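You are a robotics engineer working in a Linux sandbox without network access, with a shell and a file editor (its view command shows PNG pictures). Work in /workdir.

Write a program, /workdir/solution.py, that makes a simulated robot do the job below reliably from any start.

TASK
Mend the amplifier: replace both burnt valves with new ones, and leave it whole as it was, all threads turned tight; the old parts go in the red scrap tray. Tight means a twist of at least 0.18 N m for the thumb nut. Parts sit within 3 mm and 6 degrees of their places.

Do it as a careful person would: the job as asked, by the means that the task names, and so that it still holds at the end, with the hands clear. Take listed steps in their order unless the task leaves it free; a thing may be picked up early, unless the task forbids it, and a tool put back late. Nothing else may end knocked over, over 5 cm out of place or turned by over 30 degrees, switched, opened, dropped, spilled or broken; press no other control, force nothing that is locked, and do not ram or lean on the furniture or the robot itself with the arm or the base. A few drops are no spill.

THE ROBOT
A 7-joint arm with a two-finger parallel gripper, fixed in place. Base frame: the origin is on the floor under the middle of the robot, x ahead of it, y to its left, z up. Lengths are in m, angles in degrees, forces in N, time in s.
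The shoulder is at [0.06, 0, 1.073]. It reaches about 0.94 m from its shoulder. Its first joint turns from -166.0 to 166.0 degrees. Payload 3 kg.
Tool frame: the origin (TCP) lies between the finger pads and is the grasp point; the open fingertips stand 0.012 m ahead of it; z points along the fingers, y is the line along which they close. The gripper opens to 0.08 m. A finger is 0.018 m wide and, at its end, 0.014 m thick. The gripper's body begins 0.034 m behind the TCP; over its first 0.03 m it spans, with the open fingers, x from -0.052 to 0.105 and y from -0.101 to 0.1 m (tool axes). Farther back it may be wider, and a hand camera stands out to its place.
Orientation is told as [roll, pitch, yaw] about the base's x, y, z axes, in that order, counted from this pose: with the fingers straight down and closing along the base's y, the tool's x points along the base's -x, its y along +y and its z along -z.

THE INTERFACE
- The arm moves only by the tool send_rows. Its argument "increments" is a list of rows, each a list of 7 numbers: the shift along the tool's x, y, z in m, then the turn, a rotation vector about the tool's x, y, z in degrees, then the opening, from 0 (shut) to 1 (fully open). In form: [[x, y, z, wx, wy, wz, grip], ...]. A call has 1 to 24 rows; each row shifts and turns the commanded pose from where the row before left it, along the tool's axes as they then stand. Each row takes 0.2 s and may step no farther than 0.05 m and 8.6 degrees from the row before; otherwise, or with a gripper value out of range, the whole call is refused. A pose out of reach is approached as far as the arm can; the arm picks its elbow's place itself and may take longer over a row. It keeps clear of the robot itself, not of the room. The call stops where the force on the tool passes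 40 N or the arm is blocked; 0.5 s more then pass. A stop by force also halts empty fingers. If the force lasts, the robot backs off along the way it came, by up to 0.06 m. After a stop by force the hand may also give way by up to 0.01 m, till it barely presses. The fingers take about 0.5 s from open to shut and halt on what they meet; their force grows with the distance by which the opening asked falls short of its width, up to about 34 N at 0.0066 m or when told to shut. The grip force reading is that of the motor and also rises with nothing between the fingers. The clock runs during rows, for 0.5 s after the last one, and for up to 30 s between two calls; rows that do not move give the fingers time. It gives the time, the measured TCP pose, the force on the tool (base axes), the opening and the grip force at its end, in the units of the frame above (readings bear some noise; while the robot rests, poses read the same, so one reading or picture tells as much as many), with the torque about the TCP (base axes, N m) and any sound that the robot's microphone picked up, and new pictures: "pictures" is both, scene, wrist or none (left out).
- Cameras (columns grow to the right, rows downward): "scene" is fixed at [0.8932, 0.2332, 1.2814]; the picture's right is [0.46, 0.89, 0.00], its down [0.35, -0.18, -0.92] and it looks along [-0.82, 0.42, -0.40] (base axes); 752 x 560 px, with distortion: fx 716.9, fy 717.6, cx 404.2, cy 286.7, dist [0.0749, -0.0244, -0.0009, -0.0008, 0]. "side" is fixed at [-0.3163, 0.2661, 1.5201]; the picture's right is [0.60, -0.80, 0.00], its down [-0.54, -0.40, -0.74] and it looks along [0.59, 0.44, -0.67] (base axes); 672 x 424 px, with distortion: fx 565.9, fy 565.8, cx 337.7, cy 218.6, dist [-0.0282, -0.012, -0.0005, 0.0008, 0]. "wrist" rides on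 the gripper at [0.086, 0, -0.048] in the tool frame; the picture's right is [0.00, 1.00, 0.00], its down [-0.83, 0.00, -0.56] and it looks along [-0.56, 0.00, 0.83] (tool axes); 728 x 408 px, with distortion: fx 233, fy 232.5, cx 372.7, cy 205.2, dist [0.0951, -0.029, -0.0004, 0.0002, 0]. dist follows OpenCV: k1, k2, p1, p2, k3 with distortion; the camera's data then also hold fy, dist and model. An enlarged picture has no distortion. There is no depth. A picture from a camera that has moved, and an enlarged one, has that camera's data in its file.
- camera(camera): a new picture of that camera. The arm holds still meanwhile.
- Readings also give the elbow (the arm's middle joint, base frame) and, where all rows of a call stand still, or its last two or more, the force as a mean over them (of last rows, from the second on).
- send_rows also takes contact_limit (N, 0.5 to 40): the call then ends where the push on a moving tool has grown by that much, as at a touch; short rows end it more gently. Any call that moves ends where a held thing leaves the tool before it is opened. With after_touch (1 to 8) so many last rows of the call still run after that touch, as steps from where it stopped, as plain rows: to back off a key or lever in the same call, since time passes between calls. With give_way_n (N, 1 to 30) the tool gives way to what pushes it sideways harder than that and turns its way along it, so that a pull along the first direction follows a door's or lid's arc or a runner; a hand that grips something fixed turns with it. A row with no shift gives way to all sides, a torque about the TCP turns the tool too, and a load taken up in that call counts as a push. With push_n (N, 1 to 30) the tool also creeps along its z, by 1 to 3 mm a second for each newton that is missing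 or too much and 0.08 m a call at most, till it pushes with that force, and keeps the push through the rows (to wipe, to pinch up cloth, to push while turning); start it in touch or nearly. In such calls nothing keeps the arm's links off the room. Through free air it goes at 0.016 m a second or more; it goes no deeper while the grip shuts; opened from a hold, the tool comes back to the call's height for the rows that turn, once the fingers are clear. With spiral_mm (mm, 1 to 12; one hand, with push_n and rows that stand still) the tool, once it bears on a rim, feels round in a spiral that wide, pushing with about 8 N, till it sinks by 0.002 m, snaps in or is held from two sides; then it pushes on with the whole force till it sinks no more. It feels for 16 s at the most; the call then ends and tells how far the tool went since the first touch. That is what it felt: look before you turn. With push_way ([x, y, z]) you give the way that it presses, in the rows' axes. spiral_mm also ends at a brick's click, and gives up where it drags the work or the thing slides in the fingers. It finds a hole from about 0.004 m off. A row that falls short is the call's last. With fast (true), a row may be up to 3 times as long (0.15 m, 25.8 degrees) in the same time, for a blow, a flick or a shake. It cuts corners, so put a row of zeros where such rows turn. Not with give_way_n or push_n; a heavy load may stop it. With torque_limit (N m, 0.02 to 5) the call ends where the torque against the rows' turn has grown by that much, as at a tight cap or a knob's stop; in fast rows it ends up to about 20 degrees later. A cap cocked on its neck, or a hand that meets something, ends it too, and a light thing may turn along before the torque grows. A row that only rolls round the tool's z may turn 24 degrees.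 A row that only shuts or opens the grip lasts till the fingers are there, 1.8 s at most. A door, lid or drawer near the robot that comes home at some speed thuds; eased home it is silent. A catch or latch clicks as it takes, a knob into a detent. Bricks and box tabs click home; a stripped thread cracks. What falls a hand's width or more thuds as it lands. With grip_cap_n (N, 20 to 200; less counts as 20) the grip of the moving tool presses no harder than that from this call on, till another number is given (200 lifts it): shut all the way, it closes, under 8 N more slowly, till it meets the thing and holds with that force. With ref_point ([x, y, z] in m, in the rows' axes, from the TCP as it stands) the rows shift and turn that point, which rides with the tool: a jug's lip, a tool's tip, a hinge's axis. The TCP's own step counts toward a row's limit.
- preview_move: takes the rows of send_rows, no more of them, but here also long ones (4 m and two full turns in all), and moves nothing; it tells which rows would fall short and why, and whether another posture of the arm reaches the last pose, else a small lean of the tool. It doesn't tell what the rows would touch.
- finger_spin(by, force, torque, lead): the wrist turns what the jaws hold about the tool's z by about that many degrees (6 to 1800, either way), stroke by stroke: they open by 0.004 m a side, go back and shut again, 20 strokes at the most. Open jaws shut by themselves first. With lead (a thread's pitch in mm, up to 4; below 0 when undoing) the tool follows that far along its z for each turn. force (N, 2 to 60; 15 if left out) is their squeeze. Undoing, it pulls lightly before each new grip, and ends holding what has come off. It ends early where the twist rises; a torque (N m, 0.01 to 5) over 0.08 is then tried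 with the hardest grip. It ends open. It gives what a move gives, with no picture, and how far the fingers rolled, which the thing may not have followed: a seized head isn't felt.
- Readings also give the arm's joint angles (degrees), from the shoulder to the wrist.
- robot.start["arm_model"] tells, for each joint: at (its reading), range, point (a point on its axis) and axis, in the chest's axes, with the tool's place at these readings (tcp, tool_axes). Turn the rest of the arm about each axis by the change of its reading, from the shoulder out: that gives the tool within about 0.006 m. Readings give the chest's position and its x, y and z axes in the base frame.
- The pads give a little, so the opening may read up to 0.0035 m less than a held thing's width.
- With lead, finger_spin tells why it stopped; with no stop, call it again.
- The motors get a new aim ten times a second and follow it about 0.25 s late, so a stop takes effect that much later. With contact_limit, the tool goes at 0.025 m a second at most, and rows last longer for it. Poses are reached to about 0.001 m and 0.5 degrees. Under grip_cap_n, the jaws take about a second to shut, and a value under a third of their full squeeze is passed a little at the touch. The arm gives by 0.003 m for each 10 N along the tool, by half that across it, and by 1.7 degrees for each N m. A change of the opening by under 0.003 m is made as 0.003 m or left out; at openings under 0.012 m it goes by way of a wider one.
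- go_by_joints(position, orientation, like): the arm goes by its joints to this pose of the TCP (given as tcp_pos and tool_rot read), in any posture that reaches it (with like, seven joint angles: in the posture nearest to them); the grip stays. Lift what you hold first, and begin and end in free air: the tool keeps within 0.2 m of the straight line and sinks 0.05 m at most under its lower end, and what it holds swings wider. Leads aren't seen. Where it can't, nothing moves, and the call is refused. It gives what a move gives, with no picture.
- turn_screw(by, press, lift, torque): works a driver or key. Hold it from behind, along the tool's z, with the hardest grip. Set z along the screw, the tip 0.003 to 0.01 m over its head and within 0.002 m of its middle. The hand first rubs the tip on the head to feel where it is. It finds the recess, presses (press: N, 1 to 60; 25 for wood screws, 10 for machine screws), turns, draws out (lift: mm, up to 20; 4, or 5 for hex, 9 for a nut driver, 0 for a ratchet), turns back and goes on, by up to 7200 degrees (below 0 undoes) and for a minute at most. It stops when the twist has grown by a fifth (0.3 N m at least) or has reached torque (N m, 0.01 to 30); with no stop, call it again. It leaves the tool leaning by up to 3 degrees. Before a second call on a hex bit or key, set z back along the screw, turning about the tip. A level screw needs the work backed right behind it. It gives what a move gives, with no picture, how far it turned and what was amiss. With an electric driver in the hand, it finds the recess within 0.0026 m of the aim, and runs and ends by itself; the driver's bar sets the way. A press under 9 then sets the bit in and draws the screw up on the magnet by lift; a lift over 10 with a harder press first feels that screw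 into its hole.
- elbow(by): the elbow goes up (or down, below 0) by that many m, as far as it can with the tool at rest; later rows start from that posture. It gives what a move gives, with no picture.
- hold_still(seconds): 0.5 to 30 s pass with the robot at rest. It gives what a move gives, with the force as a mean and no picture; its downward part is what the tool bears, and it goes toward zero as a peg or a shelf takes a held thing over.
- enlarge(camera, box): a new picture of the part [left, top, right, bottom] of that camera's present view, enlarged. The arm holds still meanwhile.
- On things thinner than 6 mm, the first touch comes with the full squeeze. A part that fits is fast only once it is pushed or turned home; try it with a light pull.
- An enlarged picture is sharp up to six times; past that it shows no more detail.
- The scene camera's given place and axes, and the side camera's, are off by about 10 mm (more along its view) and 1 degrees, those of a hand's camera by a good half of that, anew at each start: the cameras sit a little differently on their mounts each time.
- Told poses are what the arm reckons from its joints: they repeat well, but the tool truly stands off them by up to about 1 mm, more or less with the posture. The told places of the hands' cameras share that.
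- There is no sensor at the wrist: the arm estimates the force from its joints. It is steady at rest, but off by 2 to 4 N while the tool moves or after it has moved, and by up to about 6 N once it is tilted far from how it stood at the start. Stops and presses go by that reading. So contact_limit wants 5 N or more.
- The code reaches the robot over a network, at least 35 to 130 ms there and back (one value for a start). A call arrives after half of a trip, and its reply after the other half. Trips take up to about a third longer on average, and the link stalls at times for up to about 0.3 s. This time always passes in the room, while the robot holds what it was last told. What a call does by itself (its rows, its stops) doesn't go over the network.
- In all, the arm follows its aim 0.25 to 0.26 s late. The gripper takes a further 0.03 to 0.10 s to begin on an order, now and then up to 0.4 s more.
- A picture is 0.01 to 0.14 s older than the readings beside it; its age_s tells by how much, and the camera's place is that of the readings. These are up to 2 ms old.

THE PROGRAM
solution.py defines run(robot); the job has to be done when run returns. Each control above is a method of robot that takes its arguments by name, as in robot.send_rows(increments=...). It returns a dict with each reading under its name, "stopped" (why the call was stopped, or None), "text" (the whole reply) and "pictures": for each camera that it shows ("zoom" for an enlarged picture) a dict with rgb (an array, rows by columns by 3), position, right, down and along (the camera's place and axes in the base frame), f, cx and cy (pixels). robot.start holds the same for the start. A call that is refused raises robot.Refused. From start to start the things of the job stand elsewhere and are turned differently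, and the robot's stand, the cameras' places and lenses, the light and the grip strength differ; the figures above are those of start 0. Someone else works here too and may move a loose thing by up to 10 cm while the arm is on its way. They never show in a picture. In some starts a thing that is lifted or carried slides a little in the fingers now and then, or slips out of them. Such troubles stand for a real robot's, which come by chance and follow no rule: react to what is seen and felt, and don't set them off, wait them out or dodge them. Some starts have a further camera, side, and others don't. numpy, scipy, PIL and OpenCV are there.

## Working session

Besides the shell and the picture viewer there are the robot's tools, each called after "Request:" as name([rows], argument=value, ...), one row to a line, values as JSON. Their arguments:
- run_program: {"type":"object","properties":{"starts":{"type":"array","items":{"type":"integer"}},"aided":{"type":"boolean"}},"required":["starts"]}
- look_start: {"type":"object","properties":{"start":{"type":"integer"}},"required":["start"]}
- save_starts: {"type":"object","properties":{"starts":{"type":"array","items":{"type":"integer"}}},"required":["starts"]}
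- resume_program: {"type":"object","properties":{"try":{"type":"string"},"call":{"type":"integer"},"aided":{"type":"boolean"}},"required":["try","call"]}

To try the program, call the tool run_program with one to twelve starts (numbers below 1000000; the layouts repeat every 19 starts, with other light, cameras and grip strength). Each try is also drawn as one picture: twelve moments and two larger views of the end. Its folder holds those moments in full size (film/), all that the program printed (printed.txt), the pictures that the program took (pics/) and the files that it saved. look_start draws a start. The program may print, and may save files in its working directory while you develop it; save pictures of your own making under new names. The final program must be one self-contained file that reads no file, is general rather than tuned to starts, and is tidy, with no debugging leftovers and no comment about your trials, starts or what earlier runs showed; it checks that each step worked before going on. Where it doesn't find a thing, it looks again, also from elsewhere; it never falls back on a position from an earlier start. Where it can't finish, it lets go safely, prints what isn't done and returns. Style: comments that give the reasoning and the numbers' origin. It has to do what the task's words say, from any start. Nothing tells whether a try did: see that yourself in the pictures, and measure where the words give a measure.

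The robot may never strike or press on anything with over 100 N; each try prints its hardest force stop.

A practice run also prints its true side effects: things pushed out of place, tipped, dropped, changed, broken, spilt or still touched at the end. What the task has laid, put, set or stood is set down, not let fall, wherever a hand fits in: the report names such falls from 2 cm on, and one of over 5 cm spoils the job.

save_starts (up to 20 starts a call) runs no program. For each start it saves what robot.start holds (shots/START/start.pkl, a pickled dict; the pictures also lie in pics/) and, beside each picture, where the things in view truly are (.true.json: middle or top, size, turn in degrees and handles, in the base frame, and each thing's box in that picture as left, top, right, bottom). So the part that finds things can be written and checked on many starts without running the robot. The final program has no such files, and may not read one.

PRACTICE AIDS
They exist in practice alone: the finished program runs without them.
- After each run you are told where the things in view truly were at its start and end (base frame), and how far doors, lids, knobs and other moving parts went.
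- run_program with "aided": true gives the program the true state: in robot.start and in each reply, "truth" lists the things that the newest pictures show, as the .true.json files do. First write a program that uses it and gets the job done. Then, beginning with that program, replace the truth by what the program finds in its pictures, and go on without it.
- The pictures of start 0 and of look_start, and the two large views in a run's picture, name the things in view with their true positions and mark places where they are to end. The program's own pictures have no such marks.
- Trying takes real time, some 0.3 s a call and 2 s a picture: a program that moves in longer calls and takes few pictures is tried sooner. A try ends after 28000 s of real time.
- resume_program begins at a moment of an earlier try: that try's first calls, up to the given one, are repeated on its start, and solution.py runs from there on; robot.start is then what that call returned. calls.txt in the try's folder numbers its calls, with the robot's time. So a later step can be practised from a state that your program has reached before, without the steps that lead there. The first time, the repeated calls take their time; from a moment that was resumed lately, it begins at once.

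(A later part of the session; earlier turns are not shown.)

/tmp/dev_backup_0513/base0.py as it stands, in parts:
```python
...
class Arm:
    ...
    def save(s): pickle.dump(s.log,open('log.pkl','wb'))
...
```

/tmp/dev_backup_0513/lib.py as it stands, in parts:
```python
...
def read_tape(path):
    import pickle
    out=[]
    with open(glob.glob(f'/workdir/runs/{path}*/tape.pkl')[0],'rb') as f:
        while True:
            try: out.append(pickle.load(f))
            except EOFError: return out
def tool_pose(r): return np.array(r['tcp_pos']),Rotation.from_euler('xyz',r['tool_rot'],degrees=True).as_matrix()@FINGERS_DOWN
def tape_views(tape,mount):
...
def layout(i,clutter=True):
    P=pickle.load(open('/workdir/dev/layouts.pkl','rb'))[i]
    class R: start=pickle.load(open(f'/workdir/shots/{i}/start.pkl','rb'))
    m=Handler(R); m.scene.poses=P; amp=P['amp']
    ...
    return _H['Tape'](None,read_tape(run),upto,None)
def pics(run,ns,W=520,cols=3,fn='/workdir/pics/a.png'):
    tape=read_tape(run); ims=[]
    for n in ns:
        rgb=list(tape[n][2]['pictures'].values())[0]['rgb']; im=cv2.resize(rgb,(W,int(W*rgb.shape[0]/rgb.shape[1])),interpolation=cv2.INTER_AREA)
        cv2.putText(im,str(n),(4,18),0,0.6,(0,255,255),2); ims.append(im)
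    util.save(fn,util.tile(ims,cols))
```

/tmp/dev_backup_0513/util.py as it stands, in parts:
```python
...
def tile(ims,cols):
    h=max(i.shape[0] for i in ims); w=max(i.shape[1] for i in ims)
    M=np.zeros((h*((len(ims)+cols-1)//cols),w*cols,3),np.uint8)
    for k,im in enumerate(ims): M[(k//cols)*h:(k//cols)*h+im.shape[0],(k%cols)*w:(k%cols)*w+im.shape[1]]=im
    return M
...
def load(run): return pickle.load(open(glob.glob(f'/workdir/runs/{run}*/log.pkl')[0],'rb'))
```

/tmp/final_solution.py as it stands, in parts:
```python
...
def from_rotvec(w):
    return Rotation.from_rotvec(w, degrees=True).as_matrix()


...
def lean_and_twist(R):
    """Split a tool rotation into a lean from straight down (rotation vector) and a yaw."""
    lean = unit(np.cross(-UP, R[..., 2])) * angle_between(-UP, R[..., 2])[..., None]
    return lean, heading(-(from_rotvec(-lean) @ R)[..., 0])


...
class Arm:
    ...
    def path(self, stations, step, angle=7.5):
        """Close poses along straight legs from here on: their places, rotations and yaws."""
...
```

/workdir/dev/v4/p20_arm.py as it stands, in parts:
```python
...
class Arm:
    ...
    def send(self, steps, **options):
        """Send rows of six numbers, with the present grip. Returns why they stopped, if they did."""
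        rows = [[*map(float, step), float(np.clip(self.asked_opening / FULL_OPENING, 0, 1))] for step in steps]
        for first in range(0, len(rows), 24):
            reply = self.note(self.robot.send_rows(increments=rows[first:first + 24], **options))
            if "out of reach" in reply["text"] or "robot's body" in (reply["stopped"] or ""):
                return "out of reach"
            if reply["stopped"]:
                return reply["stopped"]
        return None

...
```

```bash
cd /workdir/dev; W=200 ./lg 039_start304 | sed -n '/PLAN old 1/,$p' | cut -c1-200 | head -120
```

```text
@100 PLAN old 1 4.3589 [0.0,0.0,44.0] [0.5,0.0,-0.866] 28.6 goal [229.3501,-109.1775,32.1167]
@102 confirm old 1 0.6288 [-0.8321,0.4274,0.0565] -0.0
@103 lower [-0.1204,-0.1142,0.0326]
#105 send_r 4r t368 [0.0974,0.6853,0.8882] [0,-30,135] F [2,-1,0] Tz -0.05 o 0.0275 42 q [60,34,27,109,24,24,-75]  heard: pop
@108 confirm tray 1.0 [-0.523,-0.3387,-0.1363] -0.0145
#109 send_r 24r contact=6.0 t376 [0.281,0.5868,0.7787] [0,30,128] F [1,0,0] Tz 0.03 o 0.0275 42 q [82,48,-8,91,-20,62,-40] stopped in row 22: TOUCH
@109 lower [-0.2887,-0.2827,-0.6838]
@113 examine tray 0.7916 [266.4227,-111.6066,7.0319] 172.6573
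@113 scrap 2.1648 [0.92,0.75]
@113 PLAN new 0 8.8752 [-3.0,-8.9066,36.6625] [1.0,-0.0,-0.0] 74.1202 goal [-104.9823,-174.9315,15.6762]
@115 confirm new 0 0.7038 [0.4477,1.0381,0.0166] -0.0181
@116 lower [0.0926,0.0312,0.3481]
#121 send_r 24r contact=6.0 t404 [-0.0365,0.5018,0.7584] [2,-1,108] F [1,-1,0] Tz 0.08 o 0.0733 42 q [96,30,4,133,-2,16,-7] stopped in row 21: TOUCH
@121 lower [0.5352,0.8107,0.2257]
@129 examine new 0 0.8196 [-104.1664,-175.293,15.5219] -0.8404
@129 PLAN new 0 3.5815 [-4.6985,0.0,50.7101] [0.9397,0.0,-0.342] 28.6 goal [309.328,50.9149,53.3061]
@131 confirm new 0 0.7764 [-0.1142,-0.5511,-0.0413] 0.1479
@132 lower [-0.4295,-0.1728,0.0934]
#138 send_r 22r contact=6.0 t444 [0.3723,0.7335,0.8247] [0,70,-45] F [1,0,3] Tz 0.21 o 0.0272 42 q [46,69,16,60,65,63,57] stopped in row 18: TOUCH
@138 lower [0.3039,-0.3929,9.9169]
#140 send_r 11r contact=6.0 t447 [0.3725,0.7334,0.8244] [0,70,-45] F [2,0,2] Tz 0.18 o 0.0272 42 q [46,70,17,60,65,63,57] stopped in row 6: TOUCH
@140 lower [0.5039,-0.4929,9.6169]
@141 spiral [1.1039,-3.1929,0.3169]
@148 examine holder 0.9371 [274.3666,50.5968,8.051] -0.1891
@152 examine new 0 0.6865 [307.742,50.4478,53.2476] 135.0007
@154 mark 0.8887 0.7212 76 120 [307.5131,50.9013,24.2654]
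@154 PLAN new 0 2.7219 [0.0,0.0,44.0] [-0.1228,-0.1228,-0.9848] 28.6 goal [38.0,0.0,89.0]
@156 confirm new 0 0.7463 [0.3624,-0.2277,-0.038] 0.0
@157 lower [0.2829,-0.5529,-1.9948]
@162 confirm amp 0.9351 [0.2403,-0.9568,0.105] 0.0469
#163 send_r 23r contact=6.0 t486 [0.098,0.6867,0.8567] [0,-10,135] F [0,-1,2] Tz 0.09 o 0.0275 42 q [74,37,12,101,0,36,-52] stopped in row 17: TOUCH
@163 lower [0.4796,1.3858,12.9326]
#165 send_r 12r contact=6.0 t489 [0.0973,0.6856,0.8441] [0,-10,135] F [1,0,1] Tz 0.15 o 0.0275 42 q [74,39,13,101,0,35,-51] stopped in row 11: TOUCH
@165 lower [-0.2204,0.2858,0.3326]
#172 send_r 1r t494 [0.0974,0.6855,0.8429] [0,-10,135] F [1,-11,24] Tz 0.17 o 0.0275 42 q [74,39,13,100,0,35,-51]  heard: snap
@172 pushed 0.014 [0.0974,0.6855,0.8429] [0.7,-10.6,24.2] True
@175 PLAN holder 8.8447 [-11.0,0.0,19.0] [0.0,0.0,-1.0] 56.0 goal [-104.9995,-159.9989,8.011]
@177 confirm holder 0.9635 [-0.2662,0.0333,0.5105] 0.1341
@178 lower [0.0627,-0.2648,-0.9295]
#184 send_r 24r contact=6.0 t546 [-0.0557,0.5285,0.7586] [0,0,165] F [2,-2,0] Tz 0.07 o 0.0557 42 q [86,34,14,126,-21,22,-48] stopped in row 22: TOUCH
@184 lower [-0.1717,0.859,-0.178]
@190 examine holder 0.9345 [-104.7708,-159.1929,7.9742] -15.1839
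@190 PLAN new 1 16.4716 [-6.0,8.9066,36.6625] [1.0,-0.0,0.0] 74.1202 goal [90.2498,-189.5673,15.6762]
@192 confirm new 1 0.8354 [0.183,-0.2162,-0.0606] 0.0559
@193 lower [0.3207,0.5746,0.0293]
#196 send_r 22r t572 [0.1471,0.5059,0.8049] [2,0,132] F [0,1,-1] Tz -0.06 o 0.0067 0 q [65,24,13,133,-11,26,-45] stopped in row 22: the held thing left the tool
@196 MISHAP new 1: it slipped out of the fingers
#197 send_r 1r t573 [0.147,0.5058,0.8047] [2,0,132] F [0,0,-1] Tz -0.01 o 0.017 0 q [65,24,13,133,-11,26,-45]  heard: crash
@203 examine new 1 0.0938 [-40.9338,12.6258,88.9995] -90.0
@207 examine new 1 0.2382 [-142.1867,-147.5993,52.972] -15.1839
@211 examine new 1 0.1913 [-76.7965,-165.8147,52.9635] -15.1839
@213 spot new 1 0.3636 [141.0121,37.0177,70.0]
@213 spot new 1 0.1536 [226.5385,-118.9542,20.0]
@213 spot new 1 0.1302 [238.2166,-132.0421,20.0]
@215 spot new 1 0.4428 [28.9687,-37.1589,70.0]
@221 examine new 1 0.2691 [22.9977,-29.1252,69.5607] 93.4425
@221 spot new 1 0.4395 [30.9687,-30.8411,70.0]
@228 examine new 1 0.4155 [44.9162,-21.9168,69.6776] -72.3425
@230 spot new 1 0.3843 [-81.6055,60.3853,70.0]
@230 spot new 1 0.365 [-51.2822,76.036,70.0]
@230 spot new 1 0.3237 [15.0706,160.0229,16.0]
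@232 spot new 1 0.3508 [99.7917,-230.8527,16.0]
@232 spot new 1 0.3408 [132.5977,-226.8363,16.0]
@234 spot new 1 0.5146 [144.9843,75.8614,70.0]
@240 examine new 1 0.2249 [109.9245,65.9324,69.6621] -126.1514
@240 spot new 1 0.4926 [146.9687,98.8411,70.0]
@247 examine new 1 0.538 [125.7452,103.0677,69.6682] 91.8489
@247 spot new 1 0.1163 [219.1391,-123.8549,20.0]
@249 spot new 1 0.5522 [77.8766,-216.0065,16.0]
@256 examine new 1 0.2086 [88.7425,-224.854,15.6437] -0.9076
@256 spot new 1 0.5097 [41.0706,-222.0229,16.0]
@262 examine new 1 0.2949 [44.896,-247.0487,15.6021] -163.8548
@262 spot new 1 0.4734 [86.5934,-224.6323,16.0]
@269 examine new 1 0.155 [97.523,-227.2313,19.5538] -1.0722
@271 spot new 1 0.4411 [-75.4615,64.9542,70.0]
@277 examine new 1 0.5401 [-98.3261,85.226,69.5471] -177.1898
@277 spot new 1 0.4192 [43.0121,103.0177,70.0]
@283 examine new 1 0.2993 [30.8855,124.1507,73.5172] -96.2123
@283 spot new 1 0.4093 [16.5385,159.0458,16.0]
@289 examine new 1 0.2083 [10.6485,161.3271,15.7044] 151.8072
@289 GIVEUP new 1 was not found Traceback (most recent call last):
@289   File "solution.py",line 2565,in run
@289     job.mend()
@289     ~~~~~~~~^^
@289   File "solution.py",line 2534,in mend
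@289     self.look_again()
@289     ~~~~~~~~~~~~~~~^^
@289   File "solution.py",line 2522,in look_again
@289     self.find_again(name,self.doubted[name])
@289     ~~~~~~~~~~~~~~~^^^^^^^^^^^^^^^^^^^^^^^^^^
@289   File "solution.py",line 1789,in find_again
@289     self.find(name,middle(name,last))
@289     ~~~~~~~~~^^^^^^^^^^^^^^^^^^^^^^^^^^
@289   File "solution.py",line 1779,in find
@289     raise GiveUp(f"{name} was not found")
@289 <run_path>.GiveUp: new 1 was not found
@289 
```

View /workdir/runs/039_start304/film.png

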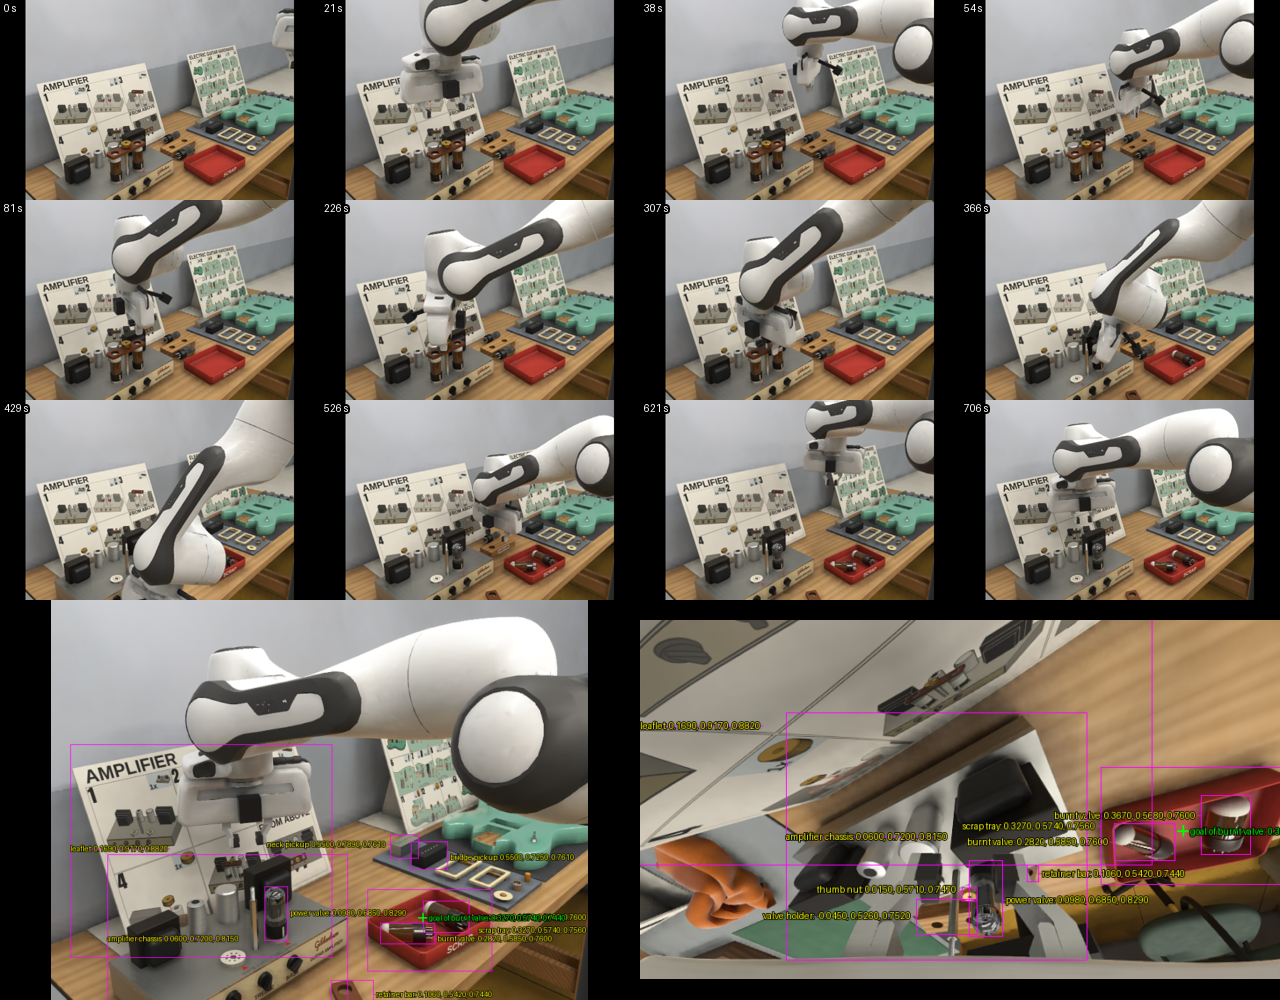

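```bash
cd /workdir/dev; cat slips.py; python3 slips.py 2>&1 | tail -40; cat > t80.py <<'E'
from lib import *
t=read_tape('039_start304')
for n in (193,194,195,196,197):
    name,k,r=t[n]; print(n,name,len(k.get('increments',[])),r['tcp_pos'],r['tool_rot'],r['opening'],r['time']); print('   ',r['text'][:300].replace('\n',' | '))
p,R=tool_pose(t[195][2])
for row in t[196][1]['increments']:
    p=p+R@row[:3]; R=R@from_rotvec(row[3:6]); print(np.round(p,3),np.round(lean_and_twist(R)[1]))
E
python3 t80.py
```

```text
from lib import *
# true in-hand pose at every picture taken while the jaws are shut on something
for run in sys.argv[1:]:
    t=read_tape(run); last=None; print(run)
    for n,(name,k,r) in enumerate(t):
        if n and name not in('camera','enlarge') and 'tcp_pos' in r: last=r
        elif n and last and last['grasp_force']>10 and r.get('truth'):
            T=tool_pose(last)
            c=min(r['truth'],key=lambda x:np.linalg.norm(np.array(x.get('centre',[9,9,9]))-T[0]))
            print('  ',n,c['name'],np.round(1000*local(T,c['centre']),1),'yaw',c['yaw'],'tilt',c.get('tilt'),'tool',last['tool_rot'],'o',last['opening'],last['grasp_force'])
193 send_rows 19 [0.3772, 0.8071, 0.7647] [12.7, -29.8, 70.4] 0.0794 563.6
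    time: 563.6 | tcp_pos: [0.3772, 0.8071, 0.7647] | tool_rot: [12.7, -29.8, 70.4] | wrist_force: [2.0, 0.3, 1.1] | torque: [0.12, 0.22, 0.18] | opening: 0.0794 | grasp_force: 0.0 | joint angles: [61.5, 81.3, 13.2, 42.0, 9.0, 30.1, -20.1] | elbow: [0.1981, 0.2939, 1.041] | joints allow a turn about the tool's z of: [150
194 send_rows 1 [0.3771, 0.8066, 0.7646] [12.6, -29.6, 70.4] 0.0736 565.0
    time: 565.0 | tcp_pos: [0.3771, 0.8066, 0.7646] | tool_rot: [12.6, -29.6, 70.4] | wrist_force: [2.0, 1.1, 2.3] | mean force: [2.06, 0.91, 1.76] | torque: [0.08, 0.28, 0.24] | opening: 0.0736 | grasp_force: 41.7 | joint angles: [61.6, 81.2, 13.0, 42.1, 8.9, 30.2, -19.9] | elbow: [0.198, 0.294, 1.0421] | joints allow a t
195 send_rows 4 [0.3776, 0.8072, 0.8096] [12.7, -29.5, 70.3] 0.0736 566.4
    time: 566.4 | tcp_pos: [0.3776, 0.8072, 0.8096] | tool_rot: [12.7, -29.5, 70.3] | wrist_force: [0.9, -0.5, 0.1] | torque: [0.11, 0.12, -0.1] | opening: 0.0736 | grasp_force: 41.8 | joint angles: [60.5, 73.2, 13.1, 50.4, 9.0, 30.0, -19.1] | elbow: [0.2039, 0.293, 1.0879] | joints allow a turn about the tool's z of: [1
196 send_rows 22 [0.1471, 0.5059, 0.8049] [1.8, 0.4, 132.3] 0.0067 571.8
    time: 571.8 | tcp_pos: [0.1471, 0.5059, 0.8049] | tool_rot: [1.8, 0.4, 132.3] | wrist_force: [0.0, 0.7, -1.0] | torque: [-0.04, 0.19, -0.06] | opening: 0.0067 | grasp_force: 0.1 | joint angles: [65.3, 23.8, 13.4, 132.7, -10.6, 26.2, -45.0] | elbow: [0.1261, 0.1911, 1.3301] | joints allow a turn about the tool's z of:
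197 send_rows 1 [0.147, 0.5058, 0.8047] [1.8, 0.4, 132.3] 0.017 572.7
    time: 572.7 | tcp_pos: [0.147, 0.5058, 0.8047] | tool_rot: [1.8, 0.4, 132.3] | wrist_force: [0.1, 0.2, -1.1] | mean force: [-0.01, 0.28, -1.08] | torque: [-0.05, 0.2, -0.01] | opening: 0.017 | grasp_force: 0.0 | joint angles: [65.3, 23.8, 13.4, 132.7, -10.7, 26.1, -44.9] | elbow: [0.127, 0.1909, 1.3299] | joints allow 
[0.378 0.807 0.83 ] 74.0
[0.378 0.807 0.85 ] 74.0
[0.378 0.807 0.87 ] 74.0
[0.363 0.788 0.87 ] 77.0
[0.349 0.77  0.87 ] 81.0
[0.334 0.751 0.87 ] 85.0
[0.32  0.732 0.87 ] 88.0
[0.305 0.713 0.87 ] 92.0
[0.291 0.695 0.87 ] 96.0
[0.277 0.676 0.87 ] 99.0
[0.262 0.657 0.87 ] 103.0
[0.248 0.638 0.87 ] 107.0
[0.233 0.62  0.87 ] 110.0
[0.219 0.601 0.87 ] 114.0
[0.204 0.582 0.87 ] 118.0
[0.19  0.563 0.87 ] 121.0
[0.176 0.545 0.87 ] 125.0
[0.161 0.526 0.87 ] 129.0
[0.147 0.507 0.87 ] 132.0
[0.147 0.507 0.849] 132.0
[0.147 0.507 0.827] 132.0
[0.147 0.507 0.806] 132.0
```

Request:
save_starts(starts=[420,421,422,423,424,425,426,427,428,429,430,431,432,433,434,435,436,437,438,439])

```text
shots/420: start.pkl, pics/000_scene.true.json, pics/000_wrist.true.json, pics/000_side.true.json
shots/421: start.pkl, pics/000_scene.true.json, pics/000_wrist.true.json, pics/000_side.true.json
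shots/422: start.pkl, pics/000_scene.true.json, pics/000_wrist.true.json, pics/000_side.true.json
shots/423: start.pkl, pics/000_scene.true.json, pics/000_wrist.true.json, pics/000_side.true.json
shots/424: start.pkl, pics/000_scene.true.json, pics/000_wrist.true.json, pics/000_side.true.json
shots/425: start.pkl, pics/000_scene.true.json, pics/000_wrist.true.json, pics/000_side.true.json
shots/426: start.pkl, pics/000_scene.true.json, pics/000_wrist.true.json, pics/000_side.true.json
shots/427: start.pkl, pics/000_scene.true.json, pics/000_wrist.true.json, pics/000_side.true.json
shots/428: start.pkl, pics/000_scene.true.json, pics/000_wrist.true.json, pics/000_side.true.json
shots/429: start.pkl, pics/000_scene.true.json, pics/000_wrist.true.json, pics/000_side.true.json
shots/430: start.pkl, pics/000_scene.true.json, pics/000_wrist.true.json, pics/000_side.true.json
shots/431: start.pkl, pics/000_scene.true.json, pics/000_wrist.true.json, pics/000_side.true.json
shots/432: start.pkl, pics/000_scene.true.json, pics/000_wrist.true.json, pics/000_side.true.json
shots/433: start.pkl, pics/000_scene.true.json, pics/000_wrist.true.json, pics/000_side.true.json
shots/434: start.pkl, pics/000_scene.true.json, pics/000_wrist.true.json, pics/000_side.true.json
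shots/435: start.pkl, pics/000_scene.true.json, pics/000_wrist.true.json, pics/000_side.true.json
shots/436: start.pkl, pics/000_scene.true.json, pics/000_wrist.true.json, pics/000_side.true.json
shots/437: start.pkl, pics/000_scene.true.json, pics/000_wrist.true.json, pics/000_side.true.json
shots/438: start.pkl, pics/000_scene.true.json, pics/000_wrist.true.json, pics/000_side.true.json
shots/439: start.pkl, pics/000_scene.true.json, pics/000_wrist.true.json, pics/000_side.true.json
```

Request:
save_starts(starts=[440,441,442,443,444,445,446,447,448,449,450,451,452,453,454,455,456,457,458,459])

```text
shots/440: start.pkl, pics/000_scene.true.json, pics/000_wrist.true.json, pics/000_side.true.json
shots/441: start.pkl, pics/000_scene.true.json, pics/000_wrist.true.json, pics/000_side.true.json
shots/442: start.pkl, pics/000_scene.true.json, pics/000_wrist.true.json, pics/000_side.true.json
shots/443: start.pkl, pics/000_scene.true.json, pics/000_wrist.true.json, pics/000_side.true.json
shots/444: start.pkl, pics/000_scene.true.json, pics/000_wrist.true.json, pics/000_side.true.json
shots/445: start.pkl, pics/000_scene.true.json, pics/000_wrist.true.json, pics/000_side.true.json
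shots/446: start.pkl, pics/000_scene.true.json, pics/000_wrist.true.json, pics/000_side.true.json
shots/447: start.pkl, pics/000_scene.true.json, pics/000_wrist.true.json, pics/000_side.true.json
shots/448: start.pkl, pics/000_scene.true.json, pics/000_wrist.true.json, pics/000_side.true.json
shots/449: start.pkl, pics/000_scene.true.json, pics/000_wrist.true.json, pics/000_side.true.json
shots/450: start.pkl, pics/000_scene.true.json, pics/000_wrist.true.json, pics/000_side.true.json
shots/451: start.pkl, pics/000_scene.true.json, pics/000_wrist.true.json, pics/000_side.true.json
shots/452: start.pkl, pics/000_scene.true.json, pics/000_wrist.true.json, pics/000_side.true.json
shots/453: start.pkl, pics/000_scene.true.json, pics/000_wrist.true.json, pics/000_side.true.json
shots/454: start.pkl, pics/000_scene.true.json, pics/000_wrist.true.json, pics/000_side.true.json
shots/455: start.pkl, pics/000_scene.true.json, pics/000_wrist.true.json, pics/000_side.true.json
shots/456: start.pkl, pics/000_scene.true.json, pics/000_wrist.true.json, pics/000_side.true.json
shots/457: start.pkl, pics/000_scene.true.json, pics/000_wrist.true.json, pics/000_side.true.json
shots/458: start.pkl, pics/000_scene.true.json, pics/000_wrist.true.json, pics/000_side.true.json
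shots/459: start.pkl, pics/000_scene.true.json, pics/000_wrist.true.json, pics/000_side.true.json
```

```bash
cd /workdir/dev; cat > t81.py <<'E'
from lib import *
import os
for d in sorted(glob.glob('/workdir/runs/0*')):
    if not os.path.exists(d+'/tape.pkl'): continue
    run=os.path.basename(d)
    if int(run[:3])<17: continue
    t=read_tape(run); last=None
    for n,(name,k,r) in enumerate(t):
        if not isinstance(r,dict) or 'tcp_pos' not in r or name in('camera','enlarge'): continue
        txt=r.get('text','')
        heard=[l for l in txt.split('\n') if 'heard' in l and ('thud' in l or 'crash' in l or 'clat' in l)]
        if 'left the tool' in (r.get('stopped') or '') or heard:
            zs=[]
            if name=='send_rows' and last:
                p,R=tool_pose(last)
                for row in k['increments']:
                    p=p+R@row[:3]; R=R@from_rotvec(row[3:6]); zs.append(p[2])
            print(run,n,'t',r['time'],r.get('stopped'),heard,'o',last['opening'],'->',r['opening'],'rows',len(zs),'zmax',np.round(max(zs or [0]),3),'from',np.round(last['tcp_pos'],2),'at',np.round(r['tcp_pos'],3))
        last=r
E
python3 t81.py | cut -c1-260; cat drop.py drop2.py
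```

```text
022_start45 58 t 269.3 stopped in row 4: the held thing left the tool; the commanded pose is now the measured one [] o 0.031 -> 0.0 rows 4 zmax 0.926 from [0.31 0.51 0.88] at [0.315 0.512 0.926]
022_start47 52 t 257.0 stopped in row 19: the held thing left the tool; the commanded pose is now the measured one [] o 0.0251 -> 0.0 rows 22 zmax 0.95 from [0.1  0.65 0.95] at [-0.07   0.658  0.837]
022_start47 75 t 298.9 stopped in row 9: the held thing left the tool; the commanded pose is now the measured one [] o 0.0232 -> 0.0 rows 9 zmax 0.801 from [-0.06  0.65  0.8 ] at [-0.084  0.66   0.799]
022_start48 51 t 254.3 stopped in row 19: the held thing left the tool; the commanded pose is now the measured one [] o 0.0248 -> 0.0 rows 20 zmax 0.95 from [0.68 0.34 0.95] at [0.57  0.491 0.817]
023_start58 259 t 623.5 stopped in row 11: the held thing left the tool; the commanded pose is now the measured one ['heard: thud, thud'] o 0.0735 -> 0.0635 rows 11 zmax 0.83 from [0.43 0.48 0.81] at [0.461 0.276 0.818]
023_start58 260 t 624.5 None ['heard: thud, thud, thud'] o 0.0635 -> 0.0735 rows 1 zmax 0.818 from [0.46 0.28 0.82] at [0.461 0.276 0.818]
023_start69 165 t 495.3 stopped in row 1: the held thing left the tool; the commanded pose is now the measured one [] o 0.0564 -> 0.0 rows 3 zmax 0.805 from [0.75 0.22 0.8 ] at [0.752 0.214 0.804]
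024_start86 154 t 483.7 stopped in row 1: the held thing left the tool; the commanded pose is now the measured one [] o 0.0174 -> 0.0 rows 5 zmax 0.853 from [0.7  0.08 0.85] at [0.696 0.075 0.852]
026_start5 191 t 553.6 None ['heard: thud'] o 0.0726 -> 0.0799 rows 6 zmax 0.87 from [0.38 0.53 0.8 ] at [0.303 0.523 0.871]
026_start5 293 t 752.6 None ['heard: thud'] o 0.0307 -> 0.0376 rows 17 zmax 0.97 from [-0.1  0.6  0.8] at [0.103 0.654 0.951]
026_start5 294 t 753.6 None ['heard: thud, thud'] o 0.0376 -> 0.0 rows 1 zmax 0.951 from [0.1  0.65 0.95] at [0.102 0.654 0.95 ]
026_start8 57 t 289.7 stopped in row 4: the held thing left the tool; the commanded pose is now the measured one ['heard: thud'] o 0.0236 -> 0.0 rows 4 zmax 0.91 from [0.49 0.55 0.91] at [0.435 0.494 0.91 ]
026_start8 112 t 397.9 stopped in row 4: the held thing left the tool; the commanded pose is now the measured one [] o 0.0272 -> 0.0 rows 4 zmax 0.802 from [0.75 0.32 0.76] at [0.75  0.321 0.802]
026_start8 182 t 553.9 None ['heard: thud'] o 0.0274 -> 0.0344 rows 6 zmax 0.919 from [0.74 0.39 0.85] at [0.679 0.356 0.919]
026_start8 277 t 743.6 None ['heard: thud'] o 0.0276 -> 0.0346 rows 17 zmax 0.869 from [0.8  0.36 0.81] at [0.472 0.388 0.868]
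026_start8 294 t 781.9 stopped in row 5: the held thing left the tool; the commanded pose is now the measured one [] o 0.0276 -> 0.0 rows 21 zmax 0.859 from [0.51 0.39 0.8 ] at [0.531 0.391 0.833]
030_start5 178 t 487.7 None ['heard: thud, thud'] o 0.0234 -> 0.0323 rows 15 zmax 0.934 from [-0.01  0.61  0.8 ] at [0.077 0.643 0.935]
031_start0 178 t 467.1 None ['heard: thud'] o 0.0252 -> 0.0322 rows 15 zmax 0.934 from [0.01 0.57 0.8 ] at [0.05  0.659 0.934]
031_start1 149 t 481.8 None ['heard: thud'] o 0.0235 -> 0.0317 rows 15 zmax 0.933 from [0.45 0.43 0.8 ] at [0.536 0.466 0.932]
031_start1 209 t 580.9 None ['heard: thud'] o 0.0251 -> 0.0319 rows 4 zmax 0.894 from [0.5  0.42 0.91] at [0.472 0.425 0.847]
031_start1 250 t 651.5 None ['heard: thud'] o 0.0308 -> 0.0378 rows 9 zmax 0.928 from [0.36 0.43 0.8 ] at [0.389 0.435 0.928]
031_start1 286 t 708.4 None ['heard: thud'] o 0.0235 -> 0.0317 rows 15 zmax 0.933 from [0.48 0.42 0.8 ] at [0.545 0.464 0.932]
031_start1 318 t 766.4 None ['heard: thud'] o 0.0251 -> 0.0321 rows 9 zmax 0.925 from [0.45 0.43 0.8 ] at [0.485 0.444 0.924]
031_start3 89 t 329.7 stopped in row 5: the held thing left the tool; the commanded pose is now the measured one ['heard: thud'] o 0.0308 -> 0.0 rows 19 zmax 0.929 from [0.38 0.31 0.8 ] at [0.385 0.308 0.893]
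031_start3 121 t 377.7 stopped in row 6: the held thing left the tool; the commanded pose is now the measured one ['heard: thud'] o 0.0251 -> 0.0 rows 17 zmax 0.938 from [0.34 0.39 0.8 ] at [0.352 0.396 0.922]
031_start3 134 t 398.9 None ['heard: thud'] o 0.0242 -> 0.0322 rows 15 zmax 0.934 from [0.34 0.39 0.8 ] at [0.431 0.431 0.935]
031_start3 187 t 479.2 None ['heard: thud'] o 0.0306 -> 0.0375 rows 3 zmax 0.901 from [0.4  0.39 0.91] at [0.396 0.368 0.885]
031_start4 129 t 389.8 stopped in row 3: the held thing left the tool; the commanded pose is now the measured one ['heard: thud, thud, thud'] o 0.023 -> 0.0 rows 11 zmax 1.14 from [0.47 0.46 0.9 ] at [0.476 0.476 0.959]
031_start6 177 t 494.8 None ['heard: thud'] o 0.0251 -> 0.0315 rows 15 zmax 0.935 from [0.13 0.53 0.8 ] at [0.224 0.576 0.934]
031_start6 222 t 580.8 stopped in row 4: the held thing left the tool; the commanded pose is now the measured one [] o 0.0232 -> 0.0 rows 4 zmax 0.809 from [0.13 0.51 0.76] at [0.134 0.514 0.809]
031_start6 235 t 607.4 stopped in row 12: the held thing left the tool; the commanded pose is now the measured one [] o 0.0232 -> 0.0 rows 24 zmax 0.87 from [0.13 0.51 0.81] at [0.127 0.524 0.87 ]
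031_start7 154 t 409.5 stopped in row 6: the held thing left the tool; the commanded pose is now the measured one [] o 0.0231 -> 0.0 rows 13 zmax 0.906 from [0.21 0.4  0.91] at [0.233 0.376 0.9  ]
031_start9 175 t 468.9 None ['heard: thud, thud'] o 0.025 -> 0.0319 rows 15 zmax 0.934 from [-0.01  0.61  0.8 ] at [0.076 0.643 0.935]
031_start9 176 t 469.9 None ['heard: thud, thud'] o 0.0319 -> 0.0 rows 1 zmax 0.935 from [0.08 0.64 0.93] at [0.076 0.643 0.935]
032_start1 162 t 754.5 None ['heard: thud'] o 0.0235 -> 0.0326 rows 5 zmax 0.894 from [0.5  0.42 0.91] at [0.458 0.426 0.818]
032_start1 236 t 876.9 None ['heard: thud'] o 0.0251 -> 0.0321 rows 7 zmax 0.896 from [0.5  0.42 0.91] at [0.449 0.428 0.799]
033_start1 162 t 754.5 None ['heard: thud'] o 0.0235 -> 0.0326 rows 5 zmax 0.894 from [0.5  0.42 0.91] at [0.458 0.426 0.818]
033_start1 236 t 876.9 None ['heard: thud'] o 0.0251 -> 0.0321 rows 7 zmax 0.896 from [0.5  0.42 0.91] at [0.449 0.428 0.799]
033_start1 339 t 1095.7 None ['heard: thud'] o 0.0308 -> 0.0378 rows 6 zmax 0.944 from [0.36 0.43 0.8 ] at [0.362 0.429 0.946]
033_start1 413 t 1221.5 None ['heard: thud'] o 0.0308 -> 0.0378 rows 2 zmax 0.897 from [0.5  0.42 0.91] at [0.464 0.422 0.886]
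035_start200 62 t 291.9 stopped in row 24: the held thing left the tool; the commanded pose is now the measured one ['heard: thud'] o 0.0252 -> 0.0 rows 24 zmax 0.913 from [0.6  0.34 0.91] at [0.578 0.373 0.881]
035_start202 61 t 286.4 stopped in row 22: the held thing left the tool; the commanded pose is now the measured one ['heard: thud'] o 0.0251 -> 0.0 rows 24 zmax 0.913 from [0.43 0.35 0.91] at [0.394 0.355 0.882]
035_start202 220 t 660.2 stopped in row 4: the held thing left the tool; the commanded pose is now the measured one [] o 0.0274 -> 0.0 rows 4 zmax 0.804 from [0.44 0.22 0.76] at [0.442 0.221 0.8  ]
035_start209 81 t 349.7 stopped in row 5: the held thing left the tool; the commanded pose is now the measured one ['heard: thud'] o 0.0308 -> 0.0 rows 5 zmax 0.909 from [0.06 0.68 0.91] at [0.062 0.606 0.909]
035_start209 202 t 630.4 stopped in row 4: the held thing left the tool; the commanded pose is now the measured one [] o 0.0736 -> 0.0 rows 4 zmax 0.809 from [0.38 0.8  0.76] at [0.378 0.805 0.807]
036_start211 241 t 667.9 stopped in row 4: the held thing left the tool; the commanded pose is now the measured one [] o 0.0306 -> 0.0 rows 4 zmax 0.799 from [0.63 0.09 0.75] at [0.628 0.09  0.797]
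036_start211 254 t 686.9 stopped in row 4: the held thing left the tool; the commanded pose is now the measured one [] o 0.0306 -> 0.0 rows 22 zmax 0.929 from [0.63 0.09 0.8 ] at [0.627 0.091 0.871]
039_start304 196 t 571.8 stopped in row 22: the held thing left the tool; the commanded pose is now the measured one [] o 0.0736 -> 0.0067 rows 22 zmax 0.87 from [0.38 0.81 0.81] at [0.147 0.506 0.805]
039_start304 197 t 572.7 None ['heard: crash'] o 0.0067 -> 0.017 rows 1 zmax 0.805 from [0.15 0.51 0.8 ] at [0.147 0.506 0.805]
039_start306 254 t 735.1 stopped in row 4: the held thing left the tool; the commanded pose is now the measured one [] o 0.0307 -> 0.0 rows 4 zmax 0.798 from [0.63 0.09 0.75] at [0.626 0.092 0.798]
039_start309 61 t 285.1 stopped in row 1: the held thing left the tool; the commanded pose is now the measured one ['heard: thud'] o 0.0252 -> 0.0 rows 14 zmax 0.883 from [0.01 0.6  0.88] at [0.007 0.602 0.883]
039_start311 69 t 321.2 stopped in row 4: the held thing left the tool; the commanded pose is now the measured one [] o 0.0309 -> 0.0 rows 4 zmax 0.909 from [0.31 0.51 0.91] at [0.261 0.459 0.909]
# ---- practice only: lets held things fall, to exercise the recovery ----
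DROP=dict(nut=0.45,bar=0.45,old=0.25,new=0.2,holder=0.0); DROPMAX=4
_hold=Job.hold; _send=Job.send
def _h(self,name):
    _hold(self,name)
    if not hasattr(self,'_rng'):
        self._rng=np.random.default_rng(int(self.robot.start['pictures']['wrist']['rgb'].sum())); self._drops=0; self._last=None
    self._left=self._rng.integers(1,22) if self._drops<DROPMAX and self._rng.random()<DROP[kind(name)] and self._last!=name else None
    self._last=None
def _s(self,steps,**o):
    if self.held and getattr(self,'_left',None) is not None and not o and len(steps) and np.abs(steps).max()>0:
        if self._left<len(steps):
            k=self._left; self._left=None; self._drops+=1; self._last=self.held
            g=min(1,(self.grasp.width+0.006)/0.08)
            rows=[[*map(float,s),0.0] for s in steps[:k]][-22:]+[[*map(float,s),g] for s in (list(steps[k:k+2])+[np.zeros(6)])[:2]]
            r=self.robot.send_rows(increments=rows); r=self.robot.send_rows(increments=[[0]*7])
            say('DROPPED',self.held,1000*local(self.scene.frame,r['tcp_pos']))
            self.note({**r,'stopped':'left the tool'})
        self._left-=len(steps)
    return _send(self,steps,**o)
Job.hold=_h; Job.send=_s
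# ---- practice only: cycles bar and nut, and lets them fall ----
# ---- practice only: lets held things fall, to exercise the recovery ----
DROP=dict(nut=0.45,bar=0.45,old=0.25,new=0.2,holder=0.0); DROPMAX=4
_hold=Job.hold; _send=Job.send
def _h(self,name):
    _hold(self,name)
    if not hasattr(self,'_rng'):
        self._rng=np.random.default_rng(int(self.robot.start['pictures']['wrist']['rgb'].sum())); self._drops=0; self._last=None
    self._left=self._rng.integers(1,22) if self._drops<DROPMAX and self._rng.random()<DROP[kind(name)] and self._last!=name else None
    self._last=None
def _s(self,steps,**o):
    if self.held and getattr(self,'_left',None) is not None and not o and len(steps) and np.abs(steps).max()>0:
        if self._left<len(steps):
            k=self._left; self._left=None; self._drops+=1; self._last=self.held
            g=min(1,(self.grasp.width+0.006)/0.08)
            rows=[[*map(float,s),0.0] for s in steps[:k]][-22:]+[[*map(float,s),g] for s in (list(steps[k:k+2])+[np.zeros(6)])[:2]]
            r=self.robot.send_rows(increments=rows); r=self.robot.send_rows(increments=[[0]*7])
            say('DROPPED',self.held,1000*local(self.scene.frame,r['tcp_pos']))
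            self.note({**r,'stopped':'left the tool'})
        self._left-=len(steps)
    return _send(self,steps,**o)
Job.hold=_h; Job.send=_s

DROP.update(nut=0.6,bar=0.6); DROPMAX=6
_off=Job.take_nut_off; _steps=Job.steps; _look=Job.look_again
def _nut_off(self,plan):
    if not getattr(self,'_n',0):
        self._n=1; return _off(self,plan)
    self._n=0; self.grip(plan); self.lift(STUD_TOP-NUT_SEAT+0.009-self.nut_height()); self._n=1; self.step_out(); self.put_away()
def _nut_on(self,plan):
    self.take(plan)
    p,R=self.carry(spun(*self.seats("nut"),range(0,360,15)))
    self.check_from_hover("bar")
    if abs(self.feel_in(p+THREAD*UP,R,STUD_TOP-NUT_SEAT-THREAD,4))>0.004: self.fail((p,R),"bar","the nut does not go onto the stud")
    self.release((p+THREAD*UP,R))
class Enough(BaseException): pass
def _st(self):
    if self.mounted('nut'):
        self.plugged=set()
        if getattr(self,'_drops',0)>=DROPMAX: say('ENOUGH'); raise GiveUp('enough')
    elif not self.mounted('bar') and self.handy('bar') and self.handy('nut'): self.plugged=set(NEW)
    elif self.strays() and not self.mounted('bar'): self.plugged=set()
    return _steps(self)
def _tr(self):
    for t in self.reply.get('truth') or []:
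        if t['name'] in('thumb nut','retainer bar'): say('TRUTH',t['name'],np.round(1000*local(self.scene.frame,t['centre'])).tolist(),'tilt',t['tilt'],'yaw',round(wrap(t['yaw']-self.front()-90)))
_ex=Job.examine
def _e(self,name,*a):
    r=_ex(self,name,*a)
    if name in('nut','bar'):
        if r: say('  tilt',round(angle_between(self.scene.poses[name][1][:,2],UP)))
        _tr(self)
    return r
Job.take_nut_off=_nut_off; Job.put_nut_on=_nut_on; Job.steps=_st; Job.examine=_e
```

```bash
cd /workdir/dev; cat > t82.py <<'E'
from lib import *
ims=[]
for i in list(range(400,460)):
    s=pickle.load(open(f'/workdir/shots/{i}/start.pkl','rb')); rgb=s['pictures']['wrist']['rgb']
    im=cv2.resize(rgb,(200,112),interpolation=cv2.INTER_AREA); cv2.putText(im,str(i),(2,12),0,0.4,(0,255,255),1); ims.append(im)
util.save('/workdir/pics/a.png',util.tile(ims,8))
E
python3 t82.py
```

```text
(no output)
```

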